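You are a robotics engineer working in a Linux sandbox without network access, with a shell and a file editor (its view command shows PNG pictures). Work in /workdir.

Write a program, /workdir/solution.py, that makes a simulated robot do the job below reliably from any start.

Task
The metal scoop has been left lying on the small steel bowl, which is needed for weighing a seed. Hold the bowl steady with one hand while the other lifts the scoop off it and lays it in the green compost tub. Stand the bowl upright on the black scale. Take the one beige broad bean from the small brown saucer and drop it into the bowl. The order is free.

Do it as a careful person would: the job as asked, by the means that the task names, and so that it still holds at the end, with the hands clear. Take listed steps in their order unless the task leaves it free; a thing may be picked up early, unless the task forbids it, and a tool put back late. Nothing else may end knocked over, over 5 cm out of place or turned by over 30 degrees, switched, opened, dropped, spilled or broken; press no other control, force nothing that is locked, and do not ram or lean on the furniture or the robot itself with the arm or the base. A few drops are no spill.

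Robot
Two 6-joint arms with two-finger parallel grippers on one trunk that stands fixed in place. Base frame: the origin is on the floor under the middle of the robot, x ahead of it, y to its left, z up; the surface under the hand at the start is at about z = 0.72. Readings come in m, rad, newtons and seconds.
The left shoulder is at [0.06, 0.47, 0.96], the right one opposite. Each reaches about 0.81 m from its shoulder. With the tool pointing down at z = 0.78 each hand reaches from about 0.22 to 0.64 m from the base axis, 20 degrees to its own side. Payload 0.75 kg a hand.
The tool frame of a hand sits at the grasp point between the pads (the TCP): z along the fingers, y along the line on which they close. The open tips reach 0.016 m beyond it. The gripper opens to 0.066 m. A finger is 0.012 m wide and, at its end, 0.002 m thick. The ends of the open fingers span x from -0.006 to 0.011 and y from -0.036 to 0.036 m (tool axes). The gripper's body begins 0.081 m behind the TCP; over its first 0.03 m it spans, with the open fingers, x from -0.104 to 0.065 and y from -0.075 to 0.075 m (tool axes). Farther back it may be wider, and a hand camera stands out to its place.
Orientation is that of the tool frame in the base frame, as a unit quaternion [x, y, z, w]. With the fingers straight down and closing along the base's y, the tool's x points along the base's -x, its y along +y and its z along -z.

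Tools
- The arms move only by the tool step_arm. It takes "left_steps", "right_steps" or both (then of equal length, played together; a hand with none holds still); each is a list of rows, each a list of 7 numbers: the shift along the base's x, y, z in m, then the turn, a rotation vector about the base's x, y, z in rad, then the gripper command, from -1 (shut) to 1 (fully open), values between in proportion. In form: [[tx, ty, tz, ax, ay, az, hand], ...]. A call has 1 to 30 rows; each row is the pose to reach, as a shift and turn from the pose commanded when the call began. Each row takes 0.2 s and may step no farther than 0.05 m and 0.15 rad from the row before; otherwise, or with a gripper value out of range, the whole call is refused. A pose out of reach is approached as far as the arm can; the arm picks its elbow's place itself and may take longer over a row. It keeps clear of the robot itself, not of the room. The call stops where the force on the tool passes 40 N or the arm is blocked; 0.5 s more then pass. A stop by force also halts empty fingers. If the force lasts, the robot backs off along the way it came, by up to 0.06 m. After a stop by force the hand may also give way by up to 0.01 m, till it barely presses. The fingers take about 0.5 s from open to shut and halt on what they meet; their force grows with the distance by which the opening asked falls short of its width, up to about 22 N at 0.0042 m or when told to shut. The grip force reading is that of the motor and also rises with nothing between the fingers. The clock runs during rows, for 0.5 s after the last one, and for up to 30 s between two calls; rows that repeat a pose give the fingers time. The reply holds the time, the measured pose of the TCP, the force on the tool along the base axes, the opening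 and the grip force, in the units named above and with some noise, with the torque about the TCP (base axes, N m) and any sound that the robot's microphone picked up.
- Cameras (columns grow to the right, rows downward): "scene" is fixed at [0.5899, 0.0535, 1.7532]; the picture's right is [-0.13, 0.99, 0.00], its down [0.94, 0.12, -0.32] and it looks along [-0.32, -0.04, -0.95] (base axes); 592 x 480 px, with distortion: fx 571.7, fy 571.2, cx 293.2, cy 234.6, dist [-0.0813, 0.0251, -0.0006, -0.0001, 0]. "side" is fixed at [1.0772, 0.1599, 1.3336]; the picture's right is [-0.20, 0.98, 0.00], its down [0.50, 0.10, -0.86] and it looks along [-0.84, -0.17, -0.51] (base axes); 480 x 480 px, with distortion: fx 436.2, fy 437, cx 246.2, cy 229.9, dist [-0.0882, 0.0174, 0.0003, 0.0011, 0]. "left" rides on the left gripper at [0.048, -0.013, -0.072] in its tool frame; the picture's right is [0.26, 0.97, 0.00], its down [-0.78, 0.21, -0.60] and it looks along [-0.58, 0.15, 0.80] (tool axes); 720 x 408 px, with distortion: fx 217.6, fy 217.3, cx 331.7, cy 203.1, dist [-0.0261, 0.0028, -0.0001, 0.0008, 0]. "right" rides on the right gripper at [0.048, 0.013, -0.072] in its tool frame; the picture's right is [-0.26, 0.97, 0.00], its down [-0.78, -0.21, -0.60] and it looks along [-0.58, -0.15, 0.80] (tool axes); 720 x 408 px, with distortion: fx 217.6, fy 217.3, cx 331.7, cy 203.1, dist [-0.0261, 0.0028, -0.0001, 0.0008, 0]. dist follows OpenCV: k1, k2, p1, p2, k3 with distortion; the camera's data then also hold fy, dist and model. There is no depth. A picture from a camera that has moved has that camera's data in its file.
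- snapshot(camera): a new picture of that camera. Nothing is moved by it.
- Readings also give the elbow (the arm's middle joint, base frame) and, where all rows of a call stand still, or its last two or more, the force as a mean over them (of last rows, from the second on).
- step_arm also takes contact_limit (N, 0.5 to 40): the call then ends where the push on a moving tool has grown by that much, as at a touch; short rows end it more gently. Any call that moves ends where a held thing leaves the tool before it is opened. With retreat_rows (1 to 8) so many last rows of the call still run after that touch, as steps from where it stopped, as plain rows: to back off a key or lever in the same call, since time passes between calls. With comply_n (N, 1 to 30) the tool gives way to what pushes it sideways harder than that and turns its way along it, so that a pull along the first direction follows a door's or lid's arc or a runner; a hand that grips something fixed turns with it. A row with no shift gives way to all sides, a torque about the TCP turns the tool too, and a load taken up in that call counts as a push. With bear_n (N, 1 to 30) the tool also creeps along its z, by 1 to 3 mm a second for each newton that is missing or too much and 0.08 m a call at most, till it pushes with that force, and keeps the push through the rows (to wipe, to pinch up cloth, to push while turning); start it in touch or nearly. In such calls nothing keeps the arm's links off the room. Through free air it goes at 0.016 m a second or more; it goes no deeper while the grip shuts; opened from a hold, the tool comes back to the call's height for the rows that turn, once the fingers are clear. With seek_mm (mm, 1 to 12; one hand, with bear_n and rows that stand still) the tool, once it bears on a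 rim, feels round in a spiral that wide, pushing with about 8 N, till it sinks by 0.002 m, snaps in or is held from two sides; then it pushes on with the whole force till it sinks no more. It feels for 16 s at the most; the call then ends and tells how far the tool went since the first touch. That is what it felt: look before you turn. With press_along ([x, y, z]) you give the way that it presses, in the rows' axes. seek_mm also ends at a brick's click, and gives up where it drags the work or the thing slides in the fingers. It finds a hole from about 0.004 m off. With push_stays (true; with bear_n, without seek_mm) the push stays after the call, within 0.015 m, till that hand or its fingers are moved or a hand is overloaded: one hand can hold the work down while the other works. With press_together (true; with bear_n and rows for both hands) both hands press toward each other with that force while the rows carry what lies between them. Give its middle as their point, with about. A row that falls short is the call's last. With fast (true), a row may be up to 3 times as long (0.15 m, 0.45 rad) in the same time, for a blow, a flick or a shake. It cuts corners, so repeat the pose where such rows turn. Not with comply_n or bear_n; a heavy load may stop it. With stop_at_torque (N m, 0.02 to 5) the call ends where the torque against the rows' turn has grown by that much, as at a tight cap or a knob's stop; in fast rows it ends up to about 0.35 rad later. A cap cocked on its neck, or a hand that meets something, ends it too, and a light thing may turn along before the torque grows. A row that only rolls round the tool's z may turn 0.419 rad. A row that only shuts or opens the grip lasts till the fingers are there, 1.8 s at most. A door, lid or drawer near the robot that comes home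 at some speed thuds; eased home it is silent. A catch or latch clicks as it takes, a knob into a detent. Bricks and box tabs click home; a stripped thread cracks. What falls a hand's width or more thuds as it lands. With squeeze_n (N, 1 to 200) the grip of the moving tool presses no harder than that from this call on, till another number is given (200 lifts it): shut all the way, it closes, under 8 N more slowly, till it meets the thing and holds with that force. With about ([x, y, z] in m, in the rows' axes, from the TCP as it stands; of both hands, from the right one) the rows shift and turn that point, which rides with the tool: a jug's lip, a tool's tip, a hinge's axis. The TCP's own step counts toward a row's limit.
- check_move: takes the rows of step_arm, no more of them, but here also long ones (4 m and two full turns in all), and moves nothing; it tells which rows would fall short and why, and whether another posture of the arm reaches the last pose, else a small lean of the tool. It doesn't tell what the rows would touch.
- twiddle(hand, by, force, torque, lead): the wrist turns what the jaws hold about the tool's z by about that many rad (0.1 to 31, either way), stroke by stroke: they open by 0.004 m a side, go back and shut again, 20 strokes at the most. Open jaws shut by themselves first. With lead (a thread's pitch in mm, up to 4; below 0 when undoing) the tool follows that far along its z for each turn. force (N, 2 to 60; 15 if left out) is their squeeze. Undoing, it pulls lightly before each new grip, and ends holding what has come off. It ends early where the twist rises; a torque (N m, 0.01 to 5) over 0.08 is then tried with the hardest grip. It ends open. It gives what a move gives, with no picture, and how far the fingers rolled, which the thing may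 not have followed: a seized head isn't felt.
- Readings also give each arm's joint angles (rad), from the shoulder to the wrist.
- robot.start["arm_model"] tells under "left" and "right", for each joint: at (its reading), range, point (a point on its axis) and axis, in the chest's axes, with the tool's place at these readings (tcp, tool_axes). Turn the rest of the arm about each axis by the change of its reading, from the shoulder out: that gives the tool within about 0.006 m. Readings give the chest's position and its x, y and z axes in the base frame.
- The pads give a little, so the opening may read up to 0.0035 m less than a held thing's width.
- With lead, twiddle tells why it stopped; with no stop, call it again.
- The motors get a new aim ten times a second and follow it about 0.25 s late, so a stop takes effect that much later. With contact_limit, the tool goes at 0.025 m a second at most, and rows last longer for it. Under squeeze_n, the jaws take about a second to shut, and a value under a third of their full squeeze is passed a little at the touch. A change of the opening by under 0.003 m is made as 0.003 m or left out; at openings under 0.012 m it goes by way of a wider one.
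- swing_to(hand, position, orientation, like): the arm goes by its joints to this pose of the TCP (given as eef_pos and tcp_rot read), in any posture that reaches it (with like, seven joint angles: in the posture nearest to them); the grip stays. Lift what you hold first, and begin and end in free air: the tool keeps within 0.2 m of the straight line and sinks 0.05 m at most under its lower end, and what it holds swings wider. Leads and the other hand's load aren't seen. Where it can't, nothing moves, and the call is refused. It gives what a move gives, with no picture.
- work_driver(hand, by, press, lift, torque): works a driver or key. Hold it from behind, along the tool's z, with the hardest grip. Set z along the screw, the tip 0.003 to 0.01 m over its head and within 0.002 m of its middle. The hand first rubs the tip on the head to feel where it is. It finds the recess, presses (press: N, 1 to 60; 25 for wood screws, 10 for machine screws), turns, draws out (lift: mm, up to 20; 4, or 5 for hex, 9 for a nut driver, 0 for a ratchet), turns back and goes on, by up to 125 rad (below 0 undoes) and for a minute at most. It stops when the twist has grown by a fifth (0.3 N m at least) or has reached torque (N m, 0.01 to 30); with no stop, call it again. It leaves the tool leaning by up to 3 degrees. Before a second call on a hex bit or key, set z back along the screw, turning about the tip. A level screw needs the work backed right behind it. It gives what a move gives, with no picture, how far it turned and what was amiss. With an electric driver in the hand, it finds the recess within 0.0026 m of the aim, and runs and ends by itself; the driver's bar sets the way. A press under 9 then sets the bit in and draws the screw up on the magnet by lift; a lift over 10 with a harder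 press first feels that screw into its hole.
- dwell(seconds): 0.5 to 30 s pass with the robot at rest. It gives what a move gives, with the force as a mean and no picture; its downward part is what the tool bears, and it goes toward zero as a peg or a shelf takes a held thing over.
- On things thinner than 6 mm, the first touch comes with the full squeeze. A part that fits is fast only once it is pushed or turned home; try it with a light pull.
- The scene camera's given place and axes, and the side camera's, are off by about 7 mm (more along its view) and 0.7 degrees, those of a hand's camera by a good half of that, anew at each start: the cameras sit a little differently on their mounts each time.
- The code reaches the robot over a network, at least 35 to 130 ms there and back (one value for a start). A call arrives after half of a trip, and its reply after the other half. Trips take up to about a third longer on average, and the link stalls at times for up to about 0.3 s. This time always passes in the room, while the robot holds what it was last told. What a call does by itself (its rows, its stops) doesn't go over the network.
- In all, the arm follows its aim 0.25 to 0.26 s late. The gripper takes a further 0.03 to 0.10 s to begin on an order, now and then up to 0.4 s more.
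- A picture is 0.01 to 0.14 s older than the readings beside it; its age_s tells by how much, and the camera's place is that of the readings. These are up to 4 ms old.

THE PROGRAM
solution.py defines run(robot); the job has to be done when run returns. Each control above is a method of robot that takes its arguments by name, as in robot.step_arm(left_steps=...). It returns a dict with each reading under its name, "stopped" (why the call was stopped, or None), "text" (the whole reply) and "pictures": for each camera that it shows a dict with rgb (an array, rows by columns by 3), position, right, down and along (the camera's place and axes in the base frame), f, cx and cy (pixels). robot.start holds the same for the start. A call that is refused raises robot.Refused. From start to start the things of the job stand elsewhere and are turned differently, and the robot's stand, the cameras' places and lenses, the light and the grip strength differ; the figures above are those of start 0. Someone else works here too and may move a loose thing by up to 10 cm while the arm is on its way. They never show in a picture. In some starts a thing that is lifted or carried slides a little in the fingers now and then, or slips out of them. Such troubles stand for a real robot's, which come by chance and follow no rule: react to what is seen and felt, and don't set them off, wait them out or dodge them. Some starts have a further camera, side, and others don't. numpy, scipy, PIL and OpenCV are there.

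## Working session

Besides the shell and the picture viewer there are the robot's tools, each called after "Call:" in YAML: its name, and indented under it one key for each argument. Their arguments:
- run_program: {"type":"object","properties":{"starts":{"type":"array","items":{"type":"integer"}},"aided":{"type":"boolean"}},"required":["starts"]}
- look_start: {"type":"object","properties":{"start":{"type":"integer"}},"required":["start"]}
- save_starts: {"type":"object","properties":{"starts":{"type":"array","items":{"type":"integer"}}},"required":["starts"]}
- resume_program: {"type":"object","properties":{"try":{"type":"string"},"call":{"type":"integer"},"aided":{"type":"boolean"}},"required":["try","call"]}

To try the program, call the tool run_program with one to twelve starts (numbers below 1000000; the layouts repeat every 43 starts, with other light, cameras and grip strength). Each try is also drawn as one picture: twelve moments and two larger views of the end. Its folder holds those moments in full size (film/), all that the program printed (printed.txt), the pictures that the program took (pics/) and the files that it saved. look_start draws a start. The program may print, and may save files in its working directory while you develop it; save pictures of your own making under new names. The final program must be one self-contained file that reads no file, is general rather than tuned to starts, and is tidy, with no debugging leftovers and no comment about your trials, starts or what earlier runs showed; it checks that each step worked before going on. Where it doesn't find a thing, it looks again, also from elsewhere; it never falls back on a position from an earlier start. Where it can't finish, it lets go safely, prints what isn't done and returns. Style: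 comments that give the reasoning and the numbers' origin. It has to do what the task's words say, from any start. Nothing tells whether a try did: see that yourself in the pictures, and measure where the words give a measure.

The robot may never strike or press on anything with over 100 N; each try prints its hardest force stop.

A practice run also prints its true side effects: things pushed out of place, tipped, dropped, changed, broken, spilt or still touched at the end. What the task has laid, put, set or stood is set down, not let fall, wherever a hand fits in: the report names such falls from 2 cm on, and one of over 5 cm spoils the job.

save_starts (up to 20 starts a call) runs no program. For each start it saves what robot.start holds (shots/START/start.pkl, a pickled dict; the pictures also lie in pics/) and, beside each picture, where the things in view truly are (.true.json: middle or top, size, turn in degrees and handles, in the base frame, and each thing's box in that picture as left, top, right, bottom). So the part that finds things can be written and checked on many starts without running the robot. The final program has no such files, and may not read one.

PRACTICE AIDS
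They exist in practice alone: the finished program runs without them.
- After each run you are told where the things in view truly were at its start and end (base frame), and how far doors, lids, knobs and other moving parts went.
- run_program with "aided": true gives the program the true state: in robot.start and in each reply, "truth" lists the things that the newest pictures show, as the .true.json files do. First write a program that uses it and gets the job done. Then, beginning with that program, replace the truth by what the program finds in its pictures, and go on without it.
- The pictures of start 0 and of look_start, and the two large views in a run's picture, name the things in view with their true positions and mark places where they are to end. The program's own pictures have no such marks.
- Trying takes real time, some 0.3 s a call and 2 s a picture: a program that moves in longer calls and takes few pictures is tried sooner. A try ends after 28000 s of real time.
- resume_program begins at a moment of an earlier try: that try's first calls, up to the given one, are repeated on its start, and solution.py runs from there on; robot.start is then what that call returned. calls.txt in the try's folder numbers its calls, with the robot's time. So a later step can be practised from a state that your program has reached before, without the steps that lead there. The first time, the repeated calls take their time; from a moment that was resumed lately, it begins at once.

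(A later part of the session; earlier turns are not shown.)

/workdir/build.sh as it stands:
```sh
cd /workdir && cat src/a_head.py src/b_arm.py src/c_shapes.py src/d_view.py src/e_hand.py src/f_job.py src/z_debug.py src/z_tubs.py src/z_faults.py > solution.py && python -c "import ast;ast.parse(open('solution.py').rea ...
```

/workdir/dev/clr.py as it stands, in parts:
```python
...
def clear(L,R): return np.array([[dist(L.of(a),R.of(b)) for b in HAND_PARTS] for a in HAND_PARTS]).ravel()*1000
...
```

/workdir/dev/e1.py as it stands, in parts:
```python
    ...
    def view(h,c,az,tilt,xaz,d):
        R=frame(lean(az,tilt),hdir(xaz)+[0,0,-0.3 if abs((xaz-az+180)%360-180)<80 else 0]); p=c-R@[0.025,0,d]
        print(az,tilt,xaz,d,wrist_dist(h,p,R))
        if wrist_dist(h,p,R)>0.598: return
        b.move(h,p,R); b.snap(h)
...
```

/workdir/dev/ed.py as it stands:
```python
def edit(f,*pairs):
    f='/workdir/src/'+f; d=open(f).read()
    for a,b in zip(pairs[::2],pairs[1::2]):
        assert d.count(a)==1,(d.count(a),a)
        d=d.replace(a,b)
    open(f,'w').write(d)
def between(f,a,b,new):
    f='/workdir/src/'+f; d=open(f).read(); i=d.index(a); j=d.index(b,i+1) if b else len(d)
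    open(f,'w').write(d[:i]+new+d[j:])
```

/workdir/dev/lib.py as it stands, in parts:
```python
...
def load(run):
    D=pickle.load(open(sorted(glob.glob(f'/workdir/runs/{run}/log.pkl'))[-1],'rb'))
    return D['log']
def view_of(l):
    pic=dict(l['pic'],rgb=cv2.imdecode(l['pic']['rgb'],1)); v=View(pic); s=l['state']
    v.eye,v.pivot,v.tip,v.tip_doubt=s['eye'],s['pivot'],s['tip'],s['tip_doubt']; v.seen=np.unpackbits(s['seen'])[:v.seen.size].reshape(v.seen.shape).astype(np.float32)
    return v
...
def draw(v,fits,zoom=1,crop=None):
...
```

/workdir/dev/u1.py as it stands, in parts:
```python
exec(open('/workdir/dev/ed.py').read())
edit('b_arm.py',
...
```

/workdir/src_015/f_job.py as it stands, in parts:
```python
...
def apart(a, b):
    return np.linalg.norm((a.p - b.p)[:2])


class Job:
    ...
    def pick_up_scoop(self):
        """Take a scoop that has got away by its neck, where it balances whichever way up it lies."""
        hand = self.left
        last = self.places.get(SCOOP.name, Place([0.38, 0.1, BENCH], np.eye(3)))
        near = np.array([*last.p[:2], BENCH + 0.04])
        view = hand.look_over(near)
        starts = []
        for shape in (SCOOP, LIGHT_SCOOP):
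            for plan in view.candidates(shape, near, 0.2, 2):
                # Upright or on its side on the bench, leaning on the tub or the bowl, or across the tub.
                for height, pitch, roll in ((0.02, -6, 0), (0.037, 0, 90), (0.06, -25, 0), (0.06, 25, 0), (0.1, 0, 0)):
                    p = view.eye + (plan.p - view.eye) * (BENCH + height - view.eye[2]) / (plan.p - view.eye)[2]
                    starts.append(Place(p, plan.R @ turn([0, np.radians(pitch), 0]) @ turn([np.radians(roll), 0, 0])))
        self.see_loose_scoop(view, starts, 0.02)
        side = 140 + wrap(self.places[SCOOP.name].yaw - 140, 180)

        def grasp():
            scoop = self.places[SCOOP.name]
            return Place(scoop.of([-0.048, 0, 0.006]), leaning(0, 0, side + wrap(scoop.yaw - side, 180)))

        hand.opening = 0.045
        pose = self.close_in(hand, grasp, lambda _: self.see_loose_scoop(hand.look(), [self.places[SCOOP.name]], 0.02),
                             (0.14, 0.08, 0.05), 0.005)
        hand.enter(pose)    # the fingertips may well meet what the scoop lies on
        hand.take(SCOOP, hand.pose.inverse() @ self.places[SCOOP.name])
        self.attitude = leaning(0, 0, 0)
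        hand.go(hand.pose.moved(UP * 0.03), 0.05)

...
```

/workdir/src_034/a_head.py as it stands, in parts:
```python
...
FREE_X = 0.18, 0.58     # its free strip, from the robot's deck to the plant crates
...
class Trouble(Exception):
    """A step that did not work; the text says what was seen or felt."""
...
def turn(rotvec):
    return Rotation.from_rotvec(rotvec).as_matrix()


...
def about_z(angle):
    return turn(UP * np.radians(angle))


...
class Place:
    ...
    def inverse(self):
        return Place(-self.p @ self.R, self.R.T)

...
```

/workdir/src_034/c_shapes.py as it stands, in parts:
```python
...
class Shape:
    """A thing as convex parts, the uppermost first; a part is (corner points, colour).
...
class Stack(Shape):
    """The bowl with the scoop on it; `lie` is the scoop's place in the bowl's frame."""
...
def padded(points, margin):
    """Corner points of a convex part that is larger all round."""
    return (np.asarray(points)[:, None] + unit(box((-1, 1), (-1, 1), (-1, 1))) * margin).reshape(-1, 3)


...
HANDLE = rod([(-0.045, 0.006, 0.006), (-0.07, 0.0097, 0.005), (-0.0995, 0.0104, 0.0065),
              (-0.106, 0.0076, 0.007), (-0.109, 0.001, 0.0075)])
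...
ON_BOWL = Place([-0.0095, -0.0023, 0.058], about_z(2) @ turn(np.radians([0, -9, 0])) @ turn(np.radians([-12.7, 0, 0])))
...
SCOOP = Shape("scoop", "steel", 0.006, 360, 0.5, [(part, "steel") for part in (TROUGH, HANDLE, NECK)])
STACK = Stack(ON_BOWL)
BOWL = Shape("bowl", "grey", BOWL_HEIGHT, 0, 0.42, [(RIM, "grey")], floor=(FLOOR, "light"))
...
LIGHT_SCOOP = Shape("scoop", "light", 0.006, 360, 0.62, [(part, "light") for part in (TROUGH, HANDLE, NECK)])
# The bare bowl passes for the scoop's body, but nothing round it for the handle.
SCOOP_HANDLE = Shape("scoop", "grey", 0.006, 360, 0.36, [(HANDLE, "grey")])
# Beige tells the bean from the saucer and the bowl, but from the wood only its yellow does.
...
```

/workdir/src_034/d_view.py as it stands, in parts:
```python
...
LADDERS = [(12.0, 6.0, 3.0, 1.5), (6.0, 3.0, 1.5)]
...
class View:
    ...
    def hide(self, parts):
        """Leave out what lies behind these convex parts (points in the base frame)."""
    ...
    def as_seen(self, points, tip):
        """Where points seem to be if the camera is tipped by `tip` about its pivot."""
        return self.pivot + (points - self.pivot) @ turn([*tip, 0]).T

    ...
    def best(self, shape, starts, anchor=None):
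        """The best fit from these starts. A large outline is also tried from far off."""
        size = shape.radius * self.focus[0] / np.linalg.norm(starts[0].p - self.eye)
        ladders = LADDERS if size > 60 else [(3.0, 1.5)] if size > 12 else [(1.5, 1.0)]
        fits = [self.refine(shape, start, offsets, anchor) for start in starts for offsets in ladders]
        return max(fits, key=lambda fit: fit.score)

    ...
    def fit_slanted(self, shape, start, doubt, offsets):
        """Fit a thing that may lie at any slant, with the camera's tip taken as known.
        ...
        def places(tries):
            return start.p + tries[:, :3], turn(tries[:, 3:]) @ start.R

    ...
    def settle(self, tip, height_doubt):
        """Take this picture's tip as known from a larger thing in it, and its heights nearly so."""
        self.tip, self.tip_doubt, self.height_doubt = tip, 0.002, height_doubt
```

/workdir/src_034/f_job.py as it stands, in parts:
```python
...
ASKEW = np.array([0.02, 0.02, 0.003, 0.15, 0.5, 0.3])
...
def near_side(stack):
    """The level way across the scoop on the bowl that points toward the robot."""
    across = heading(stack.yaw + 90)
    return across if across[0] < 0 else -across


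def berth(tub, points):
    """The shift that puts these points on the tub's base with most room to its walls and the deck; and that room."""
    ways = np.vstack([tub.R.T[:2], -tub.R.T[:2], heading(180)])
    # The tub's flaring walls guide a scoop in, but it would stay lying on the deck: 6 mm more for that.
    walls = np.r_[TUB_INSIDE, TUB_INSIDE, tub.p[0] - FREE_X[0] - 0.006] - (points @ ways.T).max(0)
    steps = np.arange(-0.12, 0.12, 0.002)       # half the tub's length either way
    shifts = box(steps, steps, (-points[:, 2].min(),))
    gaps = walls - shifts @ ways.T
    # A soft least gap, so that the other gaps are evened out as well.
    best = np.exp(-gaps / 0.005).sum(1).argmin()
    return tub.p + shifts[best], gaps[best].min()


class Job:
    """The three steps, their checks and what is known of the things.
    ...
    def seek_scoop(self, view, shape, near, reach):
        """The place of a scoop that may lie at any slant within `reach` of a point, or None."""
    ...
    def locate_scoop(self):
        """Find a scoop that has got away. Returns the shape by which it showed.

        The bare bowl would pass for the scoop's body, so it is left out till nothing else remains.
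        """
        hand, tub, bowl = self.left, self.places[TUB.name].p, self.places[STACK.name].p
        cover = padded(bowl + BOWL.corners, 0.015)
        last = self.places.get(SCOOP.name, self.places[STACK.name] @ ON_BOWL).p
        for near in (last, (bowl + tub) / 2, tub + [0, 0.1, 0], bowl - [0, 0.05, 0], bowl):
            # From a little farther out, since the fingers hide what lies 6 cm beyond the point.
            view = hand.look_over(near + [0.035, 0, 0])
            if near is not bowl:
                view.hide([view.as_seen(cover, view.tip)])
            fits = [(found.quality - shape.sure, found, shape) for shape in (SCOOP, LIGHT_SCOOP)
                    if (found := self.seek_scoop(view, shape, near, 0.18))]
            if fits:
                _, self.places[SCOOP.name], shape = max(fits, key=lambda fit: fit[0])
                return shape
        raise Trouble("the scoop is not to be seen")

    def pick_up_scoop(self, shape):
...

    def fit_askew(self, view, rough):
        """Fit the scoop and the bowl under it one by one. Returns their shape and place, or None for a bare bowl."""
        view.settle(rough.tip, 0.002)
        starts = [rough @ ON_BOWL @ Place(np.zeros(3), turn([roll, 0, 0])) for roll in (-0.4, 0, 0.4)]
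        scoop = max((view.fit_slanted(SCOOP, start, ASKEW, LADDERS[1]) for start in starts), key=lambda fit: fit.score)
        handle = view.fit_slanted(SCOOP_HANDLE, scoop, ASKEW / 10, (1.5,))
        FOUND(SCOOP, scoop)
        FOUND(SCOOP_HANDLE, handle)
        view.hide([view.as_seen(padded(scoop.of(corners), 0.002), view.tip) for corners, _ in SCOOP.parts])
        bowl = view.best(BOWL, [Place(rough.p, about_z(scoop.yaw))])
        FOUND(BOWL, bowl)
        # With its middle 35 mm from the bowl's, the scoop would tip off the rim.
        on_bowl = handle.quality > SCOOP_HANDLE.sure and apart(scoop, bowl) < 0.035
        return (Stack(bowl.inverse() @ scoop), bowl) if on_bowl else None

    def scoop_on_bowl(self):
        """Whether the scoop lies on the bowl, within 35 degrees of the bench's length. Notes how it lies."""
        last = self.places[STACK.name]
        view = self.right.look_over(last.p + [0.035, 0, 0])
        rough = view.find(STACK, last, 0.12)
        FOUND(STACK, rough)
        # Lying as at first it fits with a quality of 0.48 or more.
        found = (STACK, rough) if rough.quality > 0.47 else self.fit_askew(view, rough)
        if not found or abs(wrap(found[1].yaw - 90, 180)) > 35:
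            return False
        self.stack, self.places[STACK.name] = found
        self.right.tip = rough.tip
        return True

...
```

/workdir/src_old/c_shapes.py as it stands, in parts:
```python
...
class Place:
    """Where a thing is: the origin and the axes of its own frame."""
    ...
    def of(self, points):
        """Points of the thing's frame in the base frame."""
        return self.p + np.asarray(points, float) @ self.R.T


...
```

View /tmp/v.png

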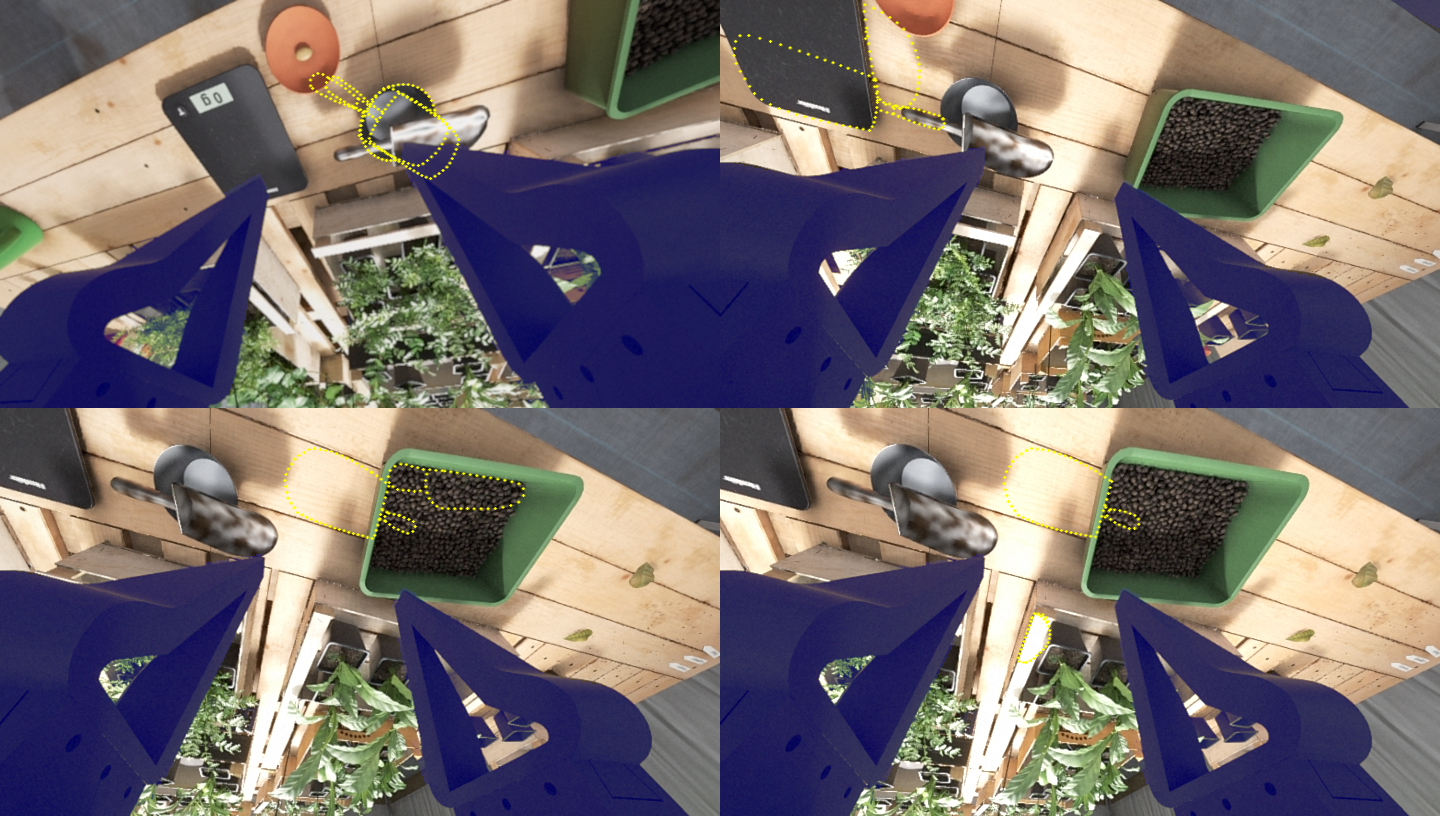

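```bash
cd /workdir && cat dev/w8.py; python - <<'E'
exec(open('dev/ed.py').read())
edit('c_shapes.py','''SCOOP_HANDLE = Shape("scoop", "grey", 0.006, 360, 0.36, [(HANDLE, "grey")])''','''SCOOP_HANDLE = Shape("scoop", "steel", 0.006, 360, 0.43, [(HANDLE, "steel")])''',
'''# The bare bowl passes for the scoop's body, but nothing round it for the handle.''','''# The bare bowl or a crate's slat may pass for the scoop's body, but nothing beside them for its handle.''')
edit('f_job.py','''def berth(tub, points):''','''def handle_shows(view, scoop):
    """Whether a scoop that was fitted to a view has a handle where it ought to be."""
    handle = view.fit_slanted(SCOOP_HANDLE, scoop, ASKEW / 10, (1.5,))
    FOUND(SCOOP_HANDLE, handle)
    return handle.quality > SCOOP_HANDLE.sure


def berth(tub, points):''')
between('f_job.py','    def fit_askew(self','    def scoop_on_bowl','''    def fit_askew(self, view, rough):
        """Fit the scoop and the bowl under it one by one. Returns their shape and place, or None for a bare bowl."""
        view.settle(rough.tip, 0.002)
        # The rough fit's turn may be wrong, and the scoop may have slid by 2 cm and rolled by 0.4 rad.
        starts = [Place(rough.p, R) @ ON_BOWL @ Place([along, 0.02 * way, 0], turn([-0.4 * way, 0, 0]))
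                  for R in (rough.R, self.places[STACK.name].R) for along in (0, 0.02) for way in (-1, 0, 1)]
        scoop = max((view.fit_slanted(SCOOP, start, ASKEW, LADDERS[1]) for start in starts), key=lambda fit: fit.score)
        FOUND(SCOOP, scoop)
        if not handle_shows(view, scoop):
            return None
        view.hide([view.as_seen(padded(scoop.of(corners), 0.002), view.tip) for corners, _ in SCOOP.parts])
        bowl = view.best(BOWL, [Place(rough.p, about_z(scoop.yaw))])
        FOUND(BOWL, bowl)
        # With its middle 35 mm from the bowl's, the scoop would tip off the rim.
        return (Stack(bowl.inverse() @ scoop), bowl) if apart(scoop, bowl) < 0.035 else None

''')
E
cat > /tmp/t.py <<'E'
exec(open('/workdir/dev/lib.py').read())
log=[]
FOUND=lambda s,f:log.append('%s %.2f/%.2f'%(s.name[:9],f.quality,f.sight))
S=[('034_start24',23),('034_start24',32),('014_start8',24),('014_start8',31),('017_start4',26),('033_start9031',22),('033_start9031',7),('014_start7',26),('014_start9',26),('016_start20',43),('017_start7',28)]
cache={}
for run in ('034_start13','034_start17','034_start8','034_start92'):
    L=cache[run]=load(run)
    for i,l in enumerate(L):
        if i>15 and l['cam']=='right' and l['fits'] and l['fits'][0]['shape']=='STACK' and l['pose'][0][2]>0.98: S.append((run,i))
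ims=[]
for run,i in S:
    L=cache.setdefault(run,None) or load(run); cache[run]=L; l=L[i]; log.clear()
    d,s=l['truth']['weighing dish'],l['truth']['compost scoop']
    J=Job.__new__(Job); J.stack=STACK; J.right=types.SimpleNamespace(look_over=lambda p:view_of(l)); J.places={STACK.name:Place([*d['centre'][:2],.72],about_z(90))}
    t=time.time(); r=J.scoop_on_bowl(); st=J.places[STACK.name]; sc=st@J.stack.lie; near=near_side(st)
    print(run,i,r,log,'rel',(sc.p-st.p)*1000,'true',(np.array(s['centre'])-[*d['centre'][:2],.72])*1000,s['yaw'],s['tilt'],'flare %.0f'%np.degrees(np.radians(34)+np.arcsin(sc.R[2,1])*np.sign(near@sc.R[:,1])),'%.1fs'%(time.time()-t))
    ims.append(draw(view_of(l),[(J.stack,st)],2,(360,280)))
while len(ims)%4: ims.append(ims[0]*0)
cv2.imwrite('/tmp/v.png',np.vstack([np.hstack(ims[k:k+4]) for k in range(0,len(ims),4)]))
E
python /tmp/t.py
```

```text
exec(open('/workdir/dev/lib.py').read())
from multiprocessing import Pool
FOUND=lambda *a:None
H={c:Shape('h',c,0.006,360,0,[(HANDLE,c)]) for c in ('grey','steel','light')}
def job(run):
    L=load(run); out=[]; t=False; J=Job.__new__(Job); seen=0
    for i,l in enumerate(L):
        t|=l['tag']=='trouble'
        if not(t and l['cam']=='left' and l['tag']=='look' and l['pose'][0][2]>1.0): continue
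        if any(s is TUB for s,f in fits_of(l)) and seen>=0 and run>='033': continue
        seen+=1
        if seen>7: break
        s=l['truth']['compost scoop']; d=l['truth']['weighing dish']; near=np.array(l['pose'][0])+[0.015,0,0]
        for cover in (True,False):
            v=view_of(l)
            if cover: v.hide([v.as_seen(padded(np.array([*d['centre'][:2],.72])+BOWL.corners,0.015),v.tip)])
            elif np.hypot(*(near[:2]-d['centre'][:2]))>0.15: continue
            for sh in (SCOOP,LIGHT_SCOOP):
                sure,sh.sure=sh.sure,sh.sure-0.06
                f=J.seek_scoop(v,sh,near,0.18); sh.sure=sure
                if not f: continue
                hq=[v.fit_slanted(h,f,ASKEW/10,(1.5,)) for h in H.values()]
                err=np.hypot(*(f.p[:2]-s['centre'][:2])); dy=abs(wrap(f.yaw-s['yaw']-180))
                out.append((err<0.035 and dy<30,run,i,cover,sh.colour,round(float(f.quality-sure),2),[round(float(h.quality),2) for h in hq],round(float(hq[0].sight),2),round(err*1000),round(dy),round(f.p[2]*1000),np.degrees(np.arcsin(f.R[2,0])).round()))
    return out
with Pool(2) as P: R=sum(P.map(job,['034_start24','033_start92','017_start7','014_start9','016_start20','014_start7'],1),[])
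for r in sorted(R,key=lambda r:(r[0],r[4],r[5])): print(*r)
034_start24 23 True ['bowl with 0.36/0.86', 'scoop 0.49/0.82', 'scoop 0.50/1.00', 'bowl 0.72/0.61'] rel [21.9  6.4 61.7] true [17.  7. 61.] -93.0 25 flare 59 2.0s
034_start24 32 True ['bowl with 0.37/0.86', 'scoop 0.47/0.82', 'scoop 0.48/1.00', 'bowl 0.72/0.61'] rel [21.5  8.  64.7] true [17.  7. 61.] -93.0 25 flare 57 1.9s
014_start8 24 True ['bowl with 0.44/0.92', 'scoop 0.55/0.90', 'scoop 0.51/1.00', 'bowl 0.62/0.48'] rel [14.1 -7.1 57.6] true [12. -5. 60.] -96.0 26 flare 51 1.9s
014_start8 31 True ['bowl with 0.43/0.92', 'scoop 0.54/0.90', 'scoop 0.49/1.00', 'bowl 0.65/0.48'] rel [13.1 -7.9 57.7] true [12. -5. 60.] -96.0 26 flare 49 1.9s
017_start4 26 True ['bowl with 0.52/0.90'] rel [ 1.4 -9.7 58. ] true [ 5. -7. 58.] -92.0 9 flare 21 1.0s
033_start9031 22 True ['bowl with 0.48/0.67'] rel [ 3.2 -9.2 58. ] true [  6. -10.  58.] -88.0 9 flare 21 1.0s
033_start9031 7 True ['bowl with 0.54/0.75'] rel [ 2.8 -9.4 58. ] true [ 0. -9. 58.] -89.0 9 flare 21 1.0s
014_start7 26 False ['bowl with 0.36/0.92', 'scoop 0.26/0.95', 'scoop 0.21/1.00'] rel [ 2.3 -9.5 58. ] true [ 33. 175.  87.] -83.0 88 flare 21 1.8s
014_start9 26 False ['bowl with 0.35/0.97', 'scoop 0.25/1.00', 'scoop 0.23/1.00'] rel [ 2.3 -9.5 58. ] true [-19. 252.  74.] -91.0 22 flare 21 1.9s
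016_start20 43 False ['bowl with 0.35/0.78', 'scoop 0.47/0.74', 'scoop 0.08/0.18'] rel [ 2.3 -9.5 58. ] true [-103.  296.   79.] -155.0 25 flare 21 1.8s
017_start7 28 False ['bowl with 0.35/0.92', 'scoop 0.33/0.97', 'scoop 0.12/1.00'] rel [ 2.3 -9.5 58. ] true [ -9. 203.  75.] -92.0 23 flare 21 1.8s
034_start13 25 True ['bowl with 0.49/0.91'] rel [ 2.2 -9.5 58. ] true [ 6. -7. 58.] -89.0 9 flare 21 1.1s
034_start17 23 True ['bowl with 0.44/0.77', 'scoop 0.51/0.64', 'scoop 0.54/1.00', 'bowl 0.68/0.58'] rel [14.6 -4.6 61.9] true [ 9. -4. 60.] -97.0 27 flare 54 1.9s
034_start8 24 True ['bowl with 0.54/0.94'] rel [ 1.9 -9.6 58. ] true [ 4. -6. 58.] -90.0 9 flare 21 1.1s
034_start92 27 True ['bowl with 0.51/0.92'] rel [ 2.8 -9.4 58. ] true [  4. -11.  58.] -89.0 8 flare 21 1.0s
```

View /tmp/v.png

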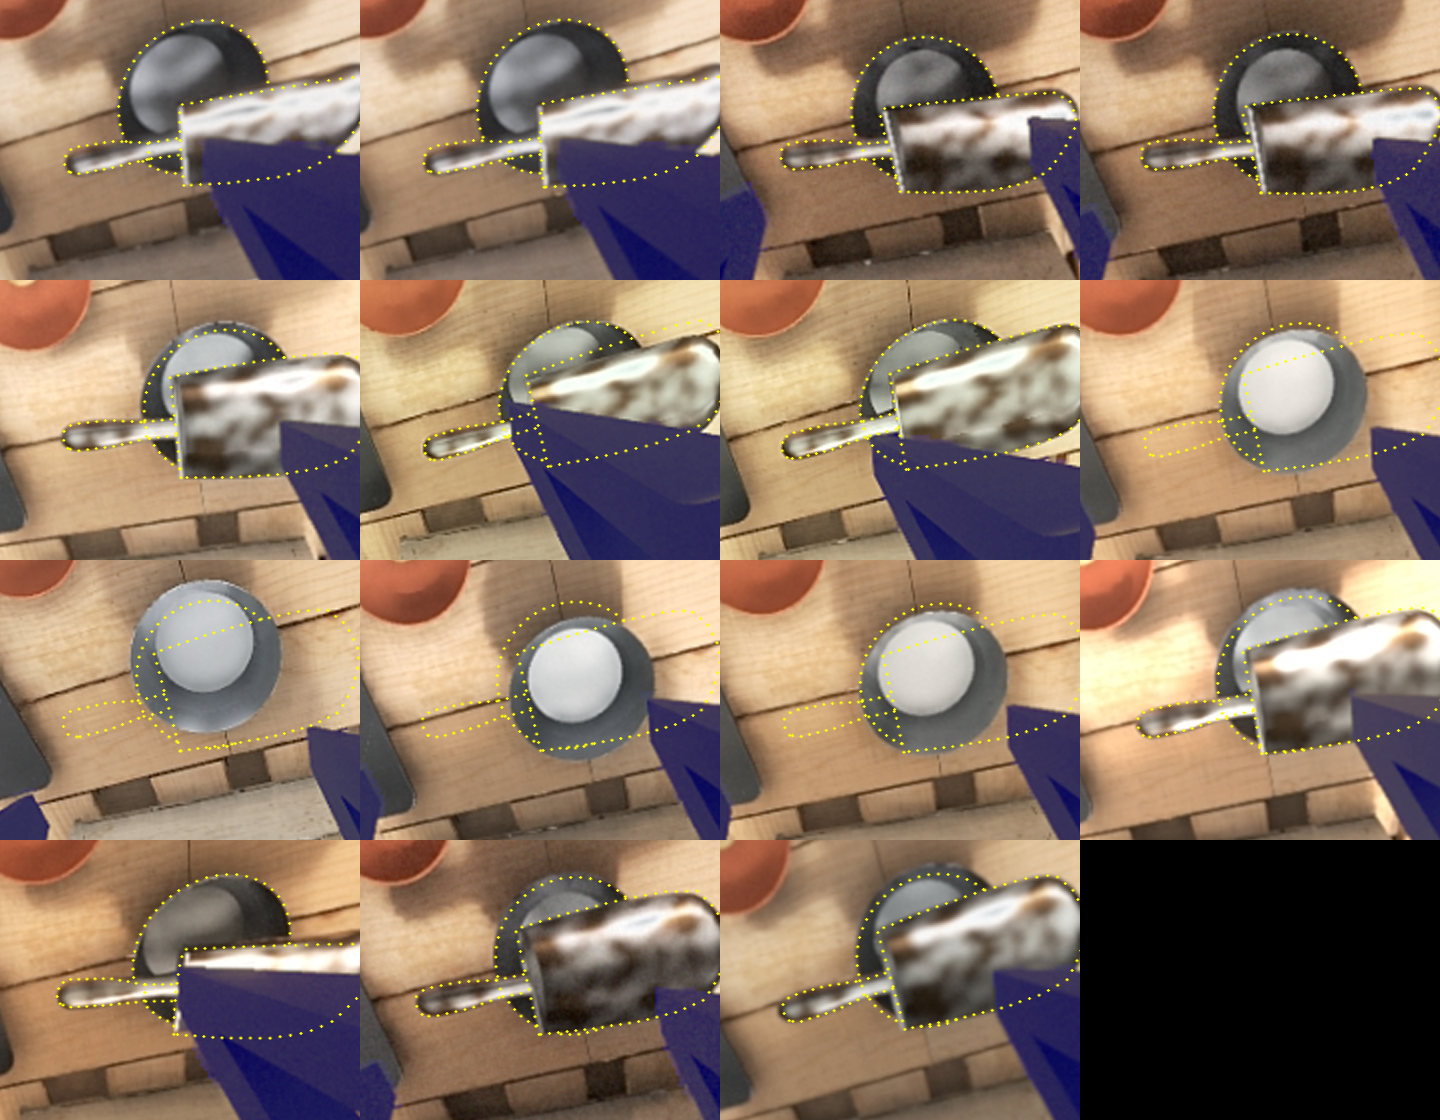

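```bash
cd /workdir && python - <<'E'
exec(open('dev/ed.py').read())
edit('f_job.py','''        last = self.places.get(SCOOP.name, self.places[STACK.name] @ ON_BOWL).p
        for near in''','''        last, fits = self.places.get(SCOOP.name, self.places[STACK.name] @ ON_BOWL).p, []
        for near in''',
'''            fits = [(found.quality - shape.sure, found, shape) for shape in (SCOOP, LIGHT_SCOOP)
                    if (found := self.seek_scoop(view, shape, near, 0.18))]
            if fits:
                _, self.places[SCOOP.name], shape = max(fits, key=lambda fit: fit[0])
                return shape
        raise Trouble("the scoop is not to be seen")
''','''            for shape in (SCOOP, LIGHT_SCOOP):
                found = self.seek_scoop(view, shape, near, 0.18)
                if found and found.p[0] < FREE_X[1] and handle_shows(view, found):
                    fits.append((found.quality - shape.sure, found, shape))
            # Clutter gets 0.04 over the least quality at best; a fit like that waits for the other looks.
            if any(margin > 0.07 for margin, _, _ in fits):
                break
        if not fits:
            raise Trouble("the scoop is not to be seen")
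        _, self.places[SCOOP.name], shape = max(fits, key=lambda fit: fit[0])
        return shape
''')
E
sed -i "s/'033_start92',//" dev/w8.py && time python dev/w8.py
```

```text
False 034_start24 24 False light -0.06 [0.37, 0.37, 0.5] 1.0 103 176 817 -26.0
False 014_start7 23 True light -0.06 [0.47, 0.49, 0.65] 1.0 44 131 801 -62.0
False 017_start7 29 True light -0.05 [0.27, 0.31, 0.27] 1.0 59 180 764 40.0
False 017_start7 25 True light -0.04 [0.21, 0.23, 0.26] 1.0 66 177 719 14.0
False 034_start24 24 True light 0.02 [0.26, 0.23, 0.45] 1.0 141 89 877 -4.0
False 014_start7 23 True steel -0.06 [0.49, 0.48, 0.23] 1.0 165 10 738 2.0
False 014_start7 40 True steel -0.05 [0.48, 0.48, 0.25] 1.0 163 9 740 -3.0
False 014_start7 37 True steel -0.0 [0.38, 0.37, 0.26] 1.0 132 12 834 -38.0
False 034_start24 45 True steel 0.02 [0.27, 0.41, 0.45] 1.0 229 82 823 -38.0
False 034_start24 24 False steel 0.03 [0.32, 0.32, 0.61] 1.0 73 126 848 -64.0
False 034_start24 25 True steel 0.04 [0.29, 0.42, 0.48] 1.0 226 86 826 -38.0
False 014_start7 27 True steel 0.04 [0.33, 0.41, 0.48] 1.0 39 166 787 45.0
False 034_start24 34 True steel 0.06 [0.54, 0.52, 0.34] 1.0 328 13 821 -31.0
False 014_start7 37 False steel 0.08 [0.14, 0.14, 0.22] 1.0 186 77 809 47.0
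True 014_start9 36 True light 0.14 [0.66, 0.66, 0.6] 1.0 10 7 772 -14.0
True 017_start7 42 True light 0.21 [0.46, 0.49, 0.81] 1.0 12 1 751 11.0
True 016_start20 44 True steel -0.05 [0.36, 0.56, 0.61] 1.0 9 4 802 -45.0
True 016_start20 36 True steel -0.04 [0.34, 0.51, 0.7] 1.0 15 2 761 -36.0
True 014_start7 44 True steel 0.03 [0.58, 0.59, 0.39] 1.0 28 19 779 3.0
True 017_start7 29 True steel 0.11 [0.5, 0.55, 0.36] 1.0 10 2 799 -26.0
True 017_start7 42 True steel 0.13 [0.36, 0.4, 0.64] 1.0 16 1 771 4.0
True 017_start7 25 True steel 0.15 [0.59, 0.59, 0.35] 0.8 12 0 790 -21.0
True 014_start9 27 True steel 0.18 [0.62, 0.64, 0.49] 0.8 0 4 789 -24.0
True 014_start9 36 True steel 0.24 [0.64, 0.64, 0.53] 1.0 7 6 781 -18.0
real	1m7.540s
user	1m58.322s
sys	0m0.590s
```

```bash
cd /workdir && python - <<'E'
exec(open('dev/ed.py').read())
edit('f_job.py','''            # Clutter gets 0.04 over the least quality at best; a fit like that waits for the other looks.''','''            # Clutter may get 0.06 over the least quality, so a fit like that waits for the other looks.''')
E
grep -h '^FAULTS' -A3 runs/01[467]_start*/solution.py | sort -u | cut -c1-400; cat > src/z_faults.py <<'E'
FAULTS = {24: [('scooplift', 'drop', [0.005, 0.02, 0.015])], 9: [('midway scoop', 'drop')], 17: [('scooplift', 'drop', [0.004, 0.012, 0.01])],
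          20: [('nearTub', 'drop')]}
E
sh build.sh
```

```text
          10: [('midway bowl', 'drop'), ('beanlift', 'drop', (0.08, 0.02, 0.02))], 12: [('nearTub', 'tub', (0.03, -0.07, 20)), ('bowllift', 'scale', (0.05, -0.07, 15)), ('to bean', 'saucer', (0.06, 0.05, 0))]}
 7: [('midway scoop', 'drop')],
 8: [('scooplift', 'drop'), ('midway bowl', 'drop')],
 9: [('midway scoop', 'drop', [0, 0.07, 0]), ('midway bean', 'drop')],
--
FAULTS = {
FAULTS = {4: [('scooplift', 'drop')], 7: [('midway scoop', 'drop')], 8: [('bowllift', 'drop'), ('beanlift', 'drop')], 9: [('midway bean', 'drop')],
FAULTS = {}
 1754 11330 90656 solution.py
```

Call:
run_program:
  starts: [24,9,17,20]
  aided: true

```text
start 24: the program ran to its end; ended at 354 s after 225 calls; force stops 0; side effects: none; picture: runs/035_start24/film.png
truly, at the start (base frame, m): weighing dish middle [0.455, 0.0, 0.743], turned -90.0 degrees; compost scoop middle [0.455, -0.009, 0.778], turned -89.0 degrees; compost tub middle [0.4, 0.359, 0.765], turned 101.0 degrees; seed scale pan top [0.443, -0.25, 0.738], turned -90.0 degrees; broad bean seed middle [0.33, -0.1, 0.727], turned -90.0 degrees; bean saucer middle [0.33, -0.1, 0.73], turned -90.0 degrees; seed scale tare button middle [0.339, -0.305, 0.739], slid to -0.0 (shut 0.0, open 0.002); seed scale middle [0.425, -0.25, 0.729], turned -90.0 degrees; comfrey leaves middle [0.671, 0.266, 0.861], turned to 0.0 degrees (shut 0.0, open 75.0); comfrey leaves middle [0.666, 0.311, 0.871], turned to 0.2 degrees (shut 0.0, open 75.0); tansy leaves middle [0.69, 0.032, 0.844], turned to -0.0 degrees (shut 0.0, open 75.0); tansy leaves middle [0.675, -0.02, 0.842], turned to 0.3 degrees (shut 0.0, open 75.0); wire card holder middle [0.687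, -0.33, 0.983], turned -90.0 degrees; comfrey plant middle [0.672, 0.284, 0.769], turned -93.0 degrees; comfrey leaves middle [0.657, 0.41, 0.88], turned to 0.6 degrees (shut 0.0, open 75.0); tansy leaves middle [0.715, -0.141, 0.844], turned to 0.1 degrees (shut 0.0, open 75.0)
truly, at the end (base frame, m): weighing dish middle [0.448, -0.249, 0.761], turned -127.0 degrees; compost scoop middle [0.385, 0.349, 0.762], turned -108.0 degrees; compost tub middle [0.4, 0.359, 0.765], turned 101.0 degrees; seed scale pan top [0.443, -0.25, 0.738], turned -90.0 degrees; broad bean seed middle [0.447, -0.251, 0.745], turned -83.0 degrees; seed scale tare button middle [0.339, -0.305, 0.739], slid to -0.0 (shut 0.0, open 0.002); seed scale middle [0.425, -0.25, 0.729], turned -90.0 degrees; comfrey leaves middle [0.657, 0.41, 0.88], turned to 0.6 degrees (shut 0.0, open 75.0); bean saucer middle [0.332, -0.099, 0.73], turned -90.0 degrees; wire card holder middle [0.687, -0.33, 0.983], turned -90.0 degrees; comfrey leaves middle [0.666, 0.311, 0.871], turned to 0.2 degrees (shut 0.0, open 75.0); comfrey leaves middle [0.671, 0.266, 0.861], turned to 0.0 degrees (shut 0.0, open 75.0); comfrey leaves middle [0.691, 0.385, 0.872], turned to -0.3 degrees (shut 0.0, open 75.0)
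truly, parts that move: seed scale tare button slides from 0 (shut) to 2 (open) mm: -0 at the start, -0 to -0 on the way, -0 at the end; comfrey leaves turns from 0 (shut) to 75 (open) degrees: 0 at the start, 0 to 0.2 on the way, 0 at the end; tansy leaves turns from 0 (shut) to 75 (open) degrees: -0 at the start, -0 to 0.3 on the way, -0 at the end; comfrey leaves turns from 0 (shut) to 75 (open) degrees: 0.6 at the start, -0.3 to 0.6 on the way, -0.3 at the end; tansy leaves turns from 0 (shut) to 75 (open) degrees: 0.1 at the start, 0 to 0.1 on the way, 0 at the end; tagetes leaves turns from 0 (shut) to 75 (open) degrees: 0.1 at the start, 0.1 to 0.1 on the way, 0.1 at the end; comfrey leaves turns from 0 (shut) to 75 (open) degrees: 0 at the start, 0 to 0.6 on the way, 0.6 at the end; tansy leaves turns from 0 (shut) to 75 (open) degrees: 0.3 at the start, 0.3 to 0.3 on the way, 0.3 at the end
FAULT ('scooplift', 'drop', [0.005, 0.02, 0.015])
move_scoop: injected slip
Done.

start 9: the program ran to its end; ended at 348 s after 231 calls; force stops 0; side effects: none; picture: runs/035_start9/film.png
truly, at the start (base frame, m): weighing dish middle [0.405, -0.05, 0.743], turned -90.0 degrees; compost scoop middle [0.405, -0.06, 0.778], turned -89.0 degrees; compost tub middle [0.358, 0.253, 0.765], turned -74.0 degrees; seed scale pan top [0.393, -0.3, 0.738], turned -90.0 degrees; broad bean seed middle [0.28, -0.15, 0.727], turned -90.0 degrees; seed scale middle [0.375, -0.3, 0.729], turned -90.0 degrees; bean saucer middle [0.28, -0.15, 0.73], turned -90.0 degrees; seed scale tare button middle [0.289, -0.355, 0.739], slid to -0.0 (shut 0.0, open 0.002); wire card holder middle [0.637, -0.38, 0.983], turned -90.0 degrees; comfrey leaves middle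 [0.621, 0.216, 0.861], turned to 0.0 degrees (shut 0.0, open 75.0); comfrey leaves middle [0.616, 0.261, 0.871], turned to 0.2 degrees (shut 0.0, open 75.0); tansy leaves middle [0.624, -0.07, 0.842], turned to 0.3 degrees (shut 0.0, open 75.0); tansy leaves middle [0.665, -0.191, 0.844], turned to 0.1 degrees (shut 0.0, open 75.0); tansy leaves middle [0.666, -0.139, 0.831], turned to 0.0 degrees (shut 0.0, open 75.0); tansy leaves middle [0.64, -0.018, 0.844], turned to -0.0 degrees (shut 0.0, open 75.0); comfrey leaves middle [0.607, 0.36, 0.88], turned to 0.6 degrees (shut 0.0, open 75.0)
truly, at the end (base frame, m): weighing dish middle [0.395, -0.299, 0.761], turned -135.0 degrees; compost scoop middle [0.339, 0.238, 0.763], turned -103.0 degrees; compost tub middle [0.351, 0.249, 0.765], turned -77.0 degrees; seed scale pan top [0.393, -0.3, 0.738], turned -90.0 degrees; broad bean seed middle [0.393, -0.305, 0.745], turned -96.0 degrees; seed scale tare button middle [0.289, -0.355, 0.739], slid to -0.0 (shut 0.0, open 0.002); seed scale middle [0.375, -0.3, 0.729], turned -90.0 degrees; comfrey leaves middle [0.607, 0.36, 0.88], turned to 0.6 degrees (shut 0.0, open 75.0); wire card holder middle [0.637, -0.38, 0.983], turned -90.0 degrees; bean saucer middle [0.277, -0.15, 0.73], turned -90.0 degrees; comfrey leaves middle [0.616, 0.261, 0.871], turned to 0.2 degrees (shut 0.0, open 75.0); comfrey leaves middle [0.641, 0.335, 0.872], turned to -0.3 degrees (shut 0.0, open 75.0); comfrey leaves middle [0.621, 0.216, 0.861], turned to 0.0 degrees (shut 0.0, open 75.0); tagetes leaves middle [0.669, -0.489, 0.882], turned to 0.1 degrees (shut 0.0, open 75.0); comfrey plant middle [0.63, 0.352, 0.769], turned -87.0 degrees
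truly, parts that move: seed scale tare button slides from 0 (shut) to 2 (open) mm: -0 at the start, -0 to -0 on the way, -0 at the end; comfrey leaves turns from 0 (shut) to 75 (open) degrees: 0 at the start, 0 to 0.2 on the way, 0 at the end; tansy leaves turns from 0 (shut) to 75 (open) degrees: 0.3 at the start, -0 to 0.3 on the way, 0.3 at the end; tansy leaves turns from 0 (shut) to 75 (open) degrees: 0.1 at the start, 0 to 0.1 on the way, 0 at the end; comfrey leaves turns from 0 (shut) to 75 (open) degrees: 0.6 at the start, -0.3 to 0.6 on the way, -0.3 at the end; tagetes leaves turns from 0 (shut) to 75 (open) degrees: 0.1 at the start, 0.1 to 0.1 on the way, 0.1 at the end; tansy leaves turns from 0 (shut) to 75 (open) degrees: 0.3 at the start, 0.3 to 0.3 on the way, 0.3 at the end; comfrey leaves turns from 0 (shut) to 75 (open) degrees: 0 at the start, 0 to 0.6 on the way, 0.6 at the end
FAULT ('midway scoop', 'drop')
move_scoop: injected slip
Done.

start 17: the program ran to its end; ended at 346 s after 230 calls; force stops 0; side effects: none; picture: runs/035_start17/film.png
truly, at the start (base frame, m): weighing dish middle [0.455, 0.05, 0.743], turned -90.0 degrees; compost scoop middle [0.455, 0.041, 0.778], turned -89.0 degrees; compost tub middle [0.347, 0.379, 0.765], turned -101.0 degrees; seed scale pan top [0.443, -0.2, 0.738], turned -90.0 degrees; broad bean seed middle [0.33, -0.05, 0.727], turned -90.0 degrees; bean saucer middle [0.33, -0.05, 0.73], turned -90.0 degrees; seed scale tare button middle [0.339, -0.255, 0.739], slid to -0.0 (shut 0.0, open 0.002); seed scale middle [0.425, -0.2, 0.729], turned -90.0 degrees; comfrey leaves middle [0.671, 0.316, 0.861], turned to 0.0 degrees (shut 0.0, open 75.0); comfrey leaves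 middle [0.666, 0.361, 0.871], turned to 0.2 degrees (shut 0.0, open 75.0); tansy leaves middle [0.69, 0.083, 0.844], turned to -0.0 degrees (shut 0.0, open 75.0); tansy leaves middle [0.675, 0.03, 0.842], turned to 0.3 degrees (shut 0.0, open 75.0); comfrey leaves middle [0.657, 0.46, 0.88], turned to 0.6 degrees (shut 0.0, open 75.0); comfrey plant middle [0.672, 0.334, 0.769], turned -93.0 degrees; comfrey leaves middle [0.691, 0.436, 0.872], turned to -0.3 degrees (shut 0.0, open 75.0); tansy plant middle [0.688, 0.058, 0.766], turned -93.0 degrees
truly, at the end (base frame, m): weighing dish middle [0.446, -0.199, 0.761], turned -132.0 degrees; compost scoop middle [0.334, 0.378, 0.762], turned -134.0 degrees; compost tub middle [0.347, 0.379, 0.765], turned -101.0 degrees; seed scale pan top [0.443, -0.2, 0.738], turned -90.0 degrees; broad bean seed middle [0.442, -0.2, 0.745], turned -92.0 degrees; seed scale tare button middle [0.339, -0.255, 0.739], slid to -0.0 (shut 0.0, open 0.002); seed scale middle [0.425, -0.2, 0.729], turned -90.0 degrees; comfrey leaves middle [0.666, 0.361, 0.871], turned to 0.2 degrees (shut 0.0, open 75.0); comfrey leaves middle [0.657, 0.46, 0.88], turned to 0.6 degrees (shut 0.0, open 75.0); wire card holder middle [0.687, -0.28, 0.983], turned -90.0 degrees; comfrey leaves middle [0.671, 0.316, 0.861], turned to 0.0 degrees (shut 0.0, open 75.0); comfrey leaves middle [0.691, 0.436, 0.872], turned to -0.3 degrees (shut 0.0, open 75.0); bean saucer middle [0.328, -0.046, 0.73], turned -90.0 degrees
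truly, parts that move: seed scale tare button slides from 0 (shut) to 2 (open) mm: -0 at the start, -0 to -0 on the way, -0 at the end; comfrey leaves turns from 0 (shut) to 75 (open) degrees: 0 at the start, 0 to 0.2 on the way, 0 at the end; tansy leaves turns from 0 (shut) to 75 (open) degrees: -0 at the start, -0 to 0.3 on the way, -0 at the end; comfrey leaves turns from 0 (shut) to 75 (open) degrees: 0.6 at the start, -0.3 to 0.6 on the way, -0.3 at the end; tansy leaves turns from 0 (shut) to 75 (open) degrees: 0.3 at the start, 0.3 to 0.3 on the way, 0.3 at the end; tansy leaves turns from 0 (shut) to 75 (open) degrees: 0.1 at the start, 0 to 0.1 on the way, 0 at the end; tagetes leaves turns from 0 (shut) to 75 (open) degrees: 0.1 at the start, 0.1 to 0.1 on the way, 0.1 at the end; comfrey leaves turns from 0 (shut) to 75 (open) degrees: 0 at the start, 0 to 0 on the way, 0 at the end
FAULT ('scooplift', 'drop', [0.004, 0.012, 0.01])
move_scoop: injected slip
Done.

start 20: the program ran to its end; ended at 309 s after 229 calls; force stops 2, the hardest at 78 N; side effects: spilled 125 ml or g; compost tub was pushed out of place; scoop was dropped, not set down; something was spilt; picture: runs/035_start20/film.png
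truly, at the start (base frame, m): weighing dish middle [0.355, -0.001, 0.743], turned -90.0 degrees; compost scoop middle [0.355, -0.01, 0.778], turned -89.0 degrees; compost tub middle [0.262, 0.31, 0.77], turned -8.0 degrees; seed scale pan top [0.343, -0.25, 0.738], turned -90.0 degrees; broad bean seed middle [0.23, -0.1, 0.727], turned -90.0 degrees; seed scale tare button middle [0.239, -0.305, 0.739], slid to -0.0 (shut 0.0, open 0.002); seed scale middle [0.325, -0.25, 0.729], turned -90.0 degrees; comfrey leaves middle [0.557, 0.41, 0.88], turned to 0.6 degrees (shut 0.0, open 75.0); comfrey leaves middle [0.566, 0.311, 0.871], turned to 0.2 degrees (shut 0.0, open 75.0); withered leaf middle [0.258, 0.823, 0.729], turned 50.0 degrees; comfrey leaves middle [0.591, 0.385, 0.872], turned to -0.3 degrees (shut 0.0, open 75.0); bean saucer middle [0.23, -0.1, 0.73], turned -90.0 degrees; comfrey plant middle [0.58, 0.401, 0.769], turned -87.0 degrees; tagetes leaves middle [0.615, -0.536, 0.88], turned to -0.0 degrees (shut 0.0, open 75.0); tagetes leaves middle [0.619, -0.44, 0.882], turned to 0.1 degrees (shut 0.0, open 75.0); comfrey leaves middle [0.571, 0.266, 0.861], turned to 0.0 degrees (shut 0.0, open 75.0)
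truly, at the end (base frame, m): weighing dish middle [0.349, -0.25, 0.761], turned -140.0 degrees; compost scoop middle [0.35, 0.329, 0.754], turned -31.0 degrees; compost tub middle [0.335, 0.323, 0.765], turned -1.0 degrees; seed scale pan top [0.343, -0.25, 0.738], turned -90.0 degrees; broad bean seed middle [0.35, -0.255, 0.745], turned -96.0 degrees; seed scale tare button middle [0.239, -0.305, 0.739], slid to -0.0 (shut 0.0, open 0.002); wire card holder middle [0.587, -0.331, 0.983], turned -90.0 degrees; comfrey leaves middle [0.557, 0.41, 0.88], turned to 0.6 degrees (shut 0.0, open 75.0); comfrey leaves middle [0.566, 0.311, 0.871], turned to 0.2 degrees (shut 0.0, open 75.0); seed scale middle [0.325, -0.25, 0.729], turned -90.0 degrees; comfrey leaves middle [0.571, 0.266, 0.861], turned to 0.0 degrees (shut 0.0, open 75.0); comfrey leaves middle [0.591, 0.385, 0.872], turned to -0.3 degrees (shut 0.0, open 75.0); tagetes leaves middle [0.619, -0.44, 0.882], turned to 0.1 degrees (shut 0.0, open 75.0); comfrey plant middle [0.572, 0.284, 0.769], turned -93.0 degrees; bean saucer middle [0.254, -0.099, 0.73], turned -92.0 degrees; comfrey plant middle [0.58, 0.402, 0.769], turned -87.0 degrees
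truly, parts that move: seed scale tare button slides from 0 (shut) to 2 (open) mm: -0 at the start, -0 to -0 on the way, -0 at the end; comfrey leaves turns from 0 (shut) to 75 (open) degrees: 0.6 at the start, -0.3 to 0.6 on the way, -0.3 at the end; comfrey leaves turns from 0 (shut) to 75 (open) degrees: 0.2 at the start, 0 to 0.2 on the way, 0 at the end; tagetes leaves turns from 0 (shut) to 75 (open) degrees: -0 at the start, -0 to -0 on the way, -0 at the end; tagetes leaves turns from 0 (shut) to 75 (open) degrees: 0.1 at the start, 0.1 to 0.1 on the way, 0.1 at the end; tansy leaves turns from 0 (shut) to 75 (open) degrees: 0.1 at the start, 0.1 to 0.1 on the way, 0.1 at the end; tansy leaves turns from 0 (shut) to 75 (open) degrees: 0.3 at the start, -0 to 0.3 on the way, 0.3 at the end; tansy leaves turns from 0 (shut) to 75 (open) degrees: 0 at the start, 0 to 0.1 on the way, 0 at the end
FAULT ('nearTub', 'drop')
move_scoop: the left arm was stopped: stopped in row 6 (right hand): the force on the tool passed its limit at 78 N (the readings are from after the stop); the commanded pose is now the measured one
move_scoop: the left arm was stopped: stopped in row 2 (left hand): the force on the tool passed its limit at 40 N (the readings are from after the stop); the commanded pose is now the measured one
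Done.
```

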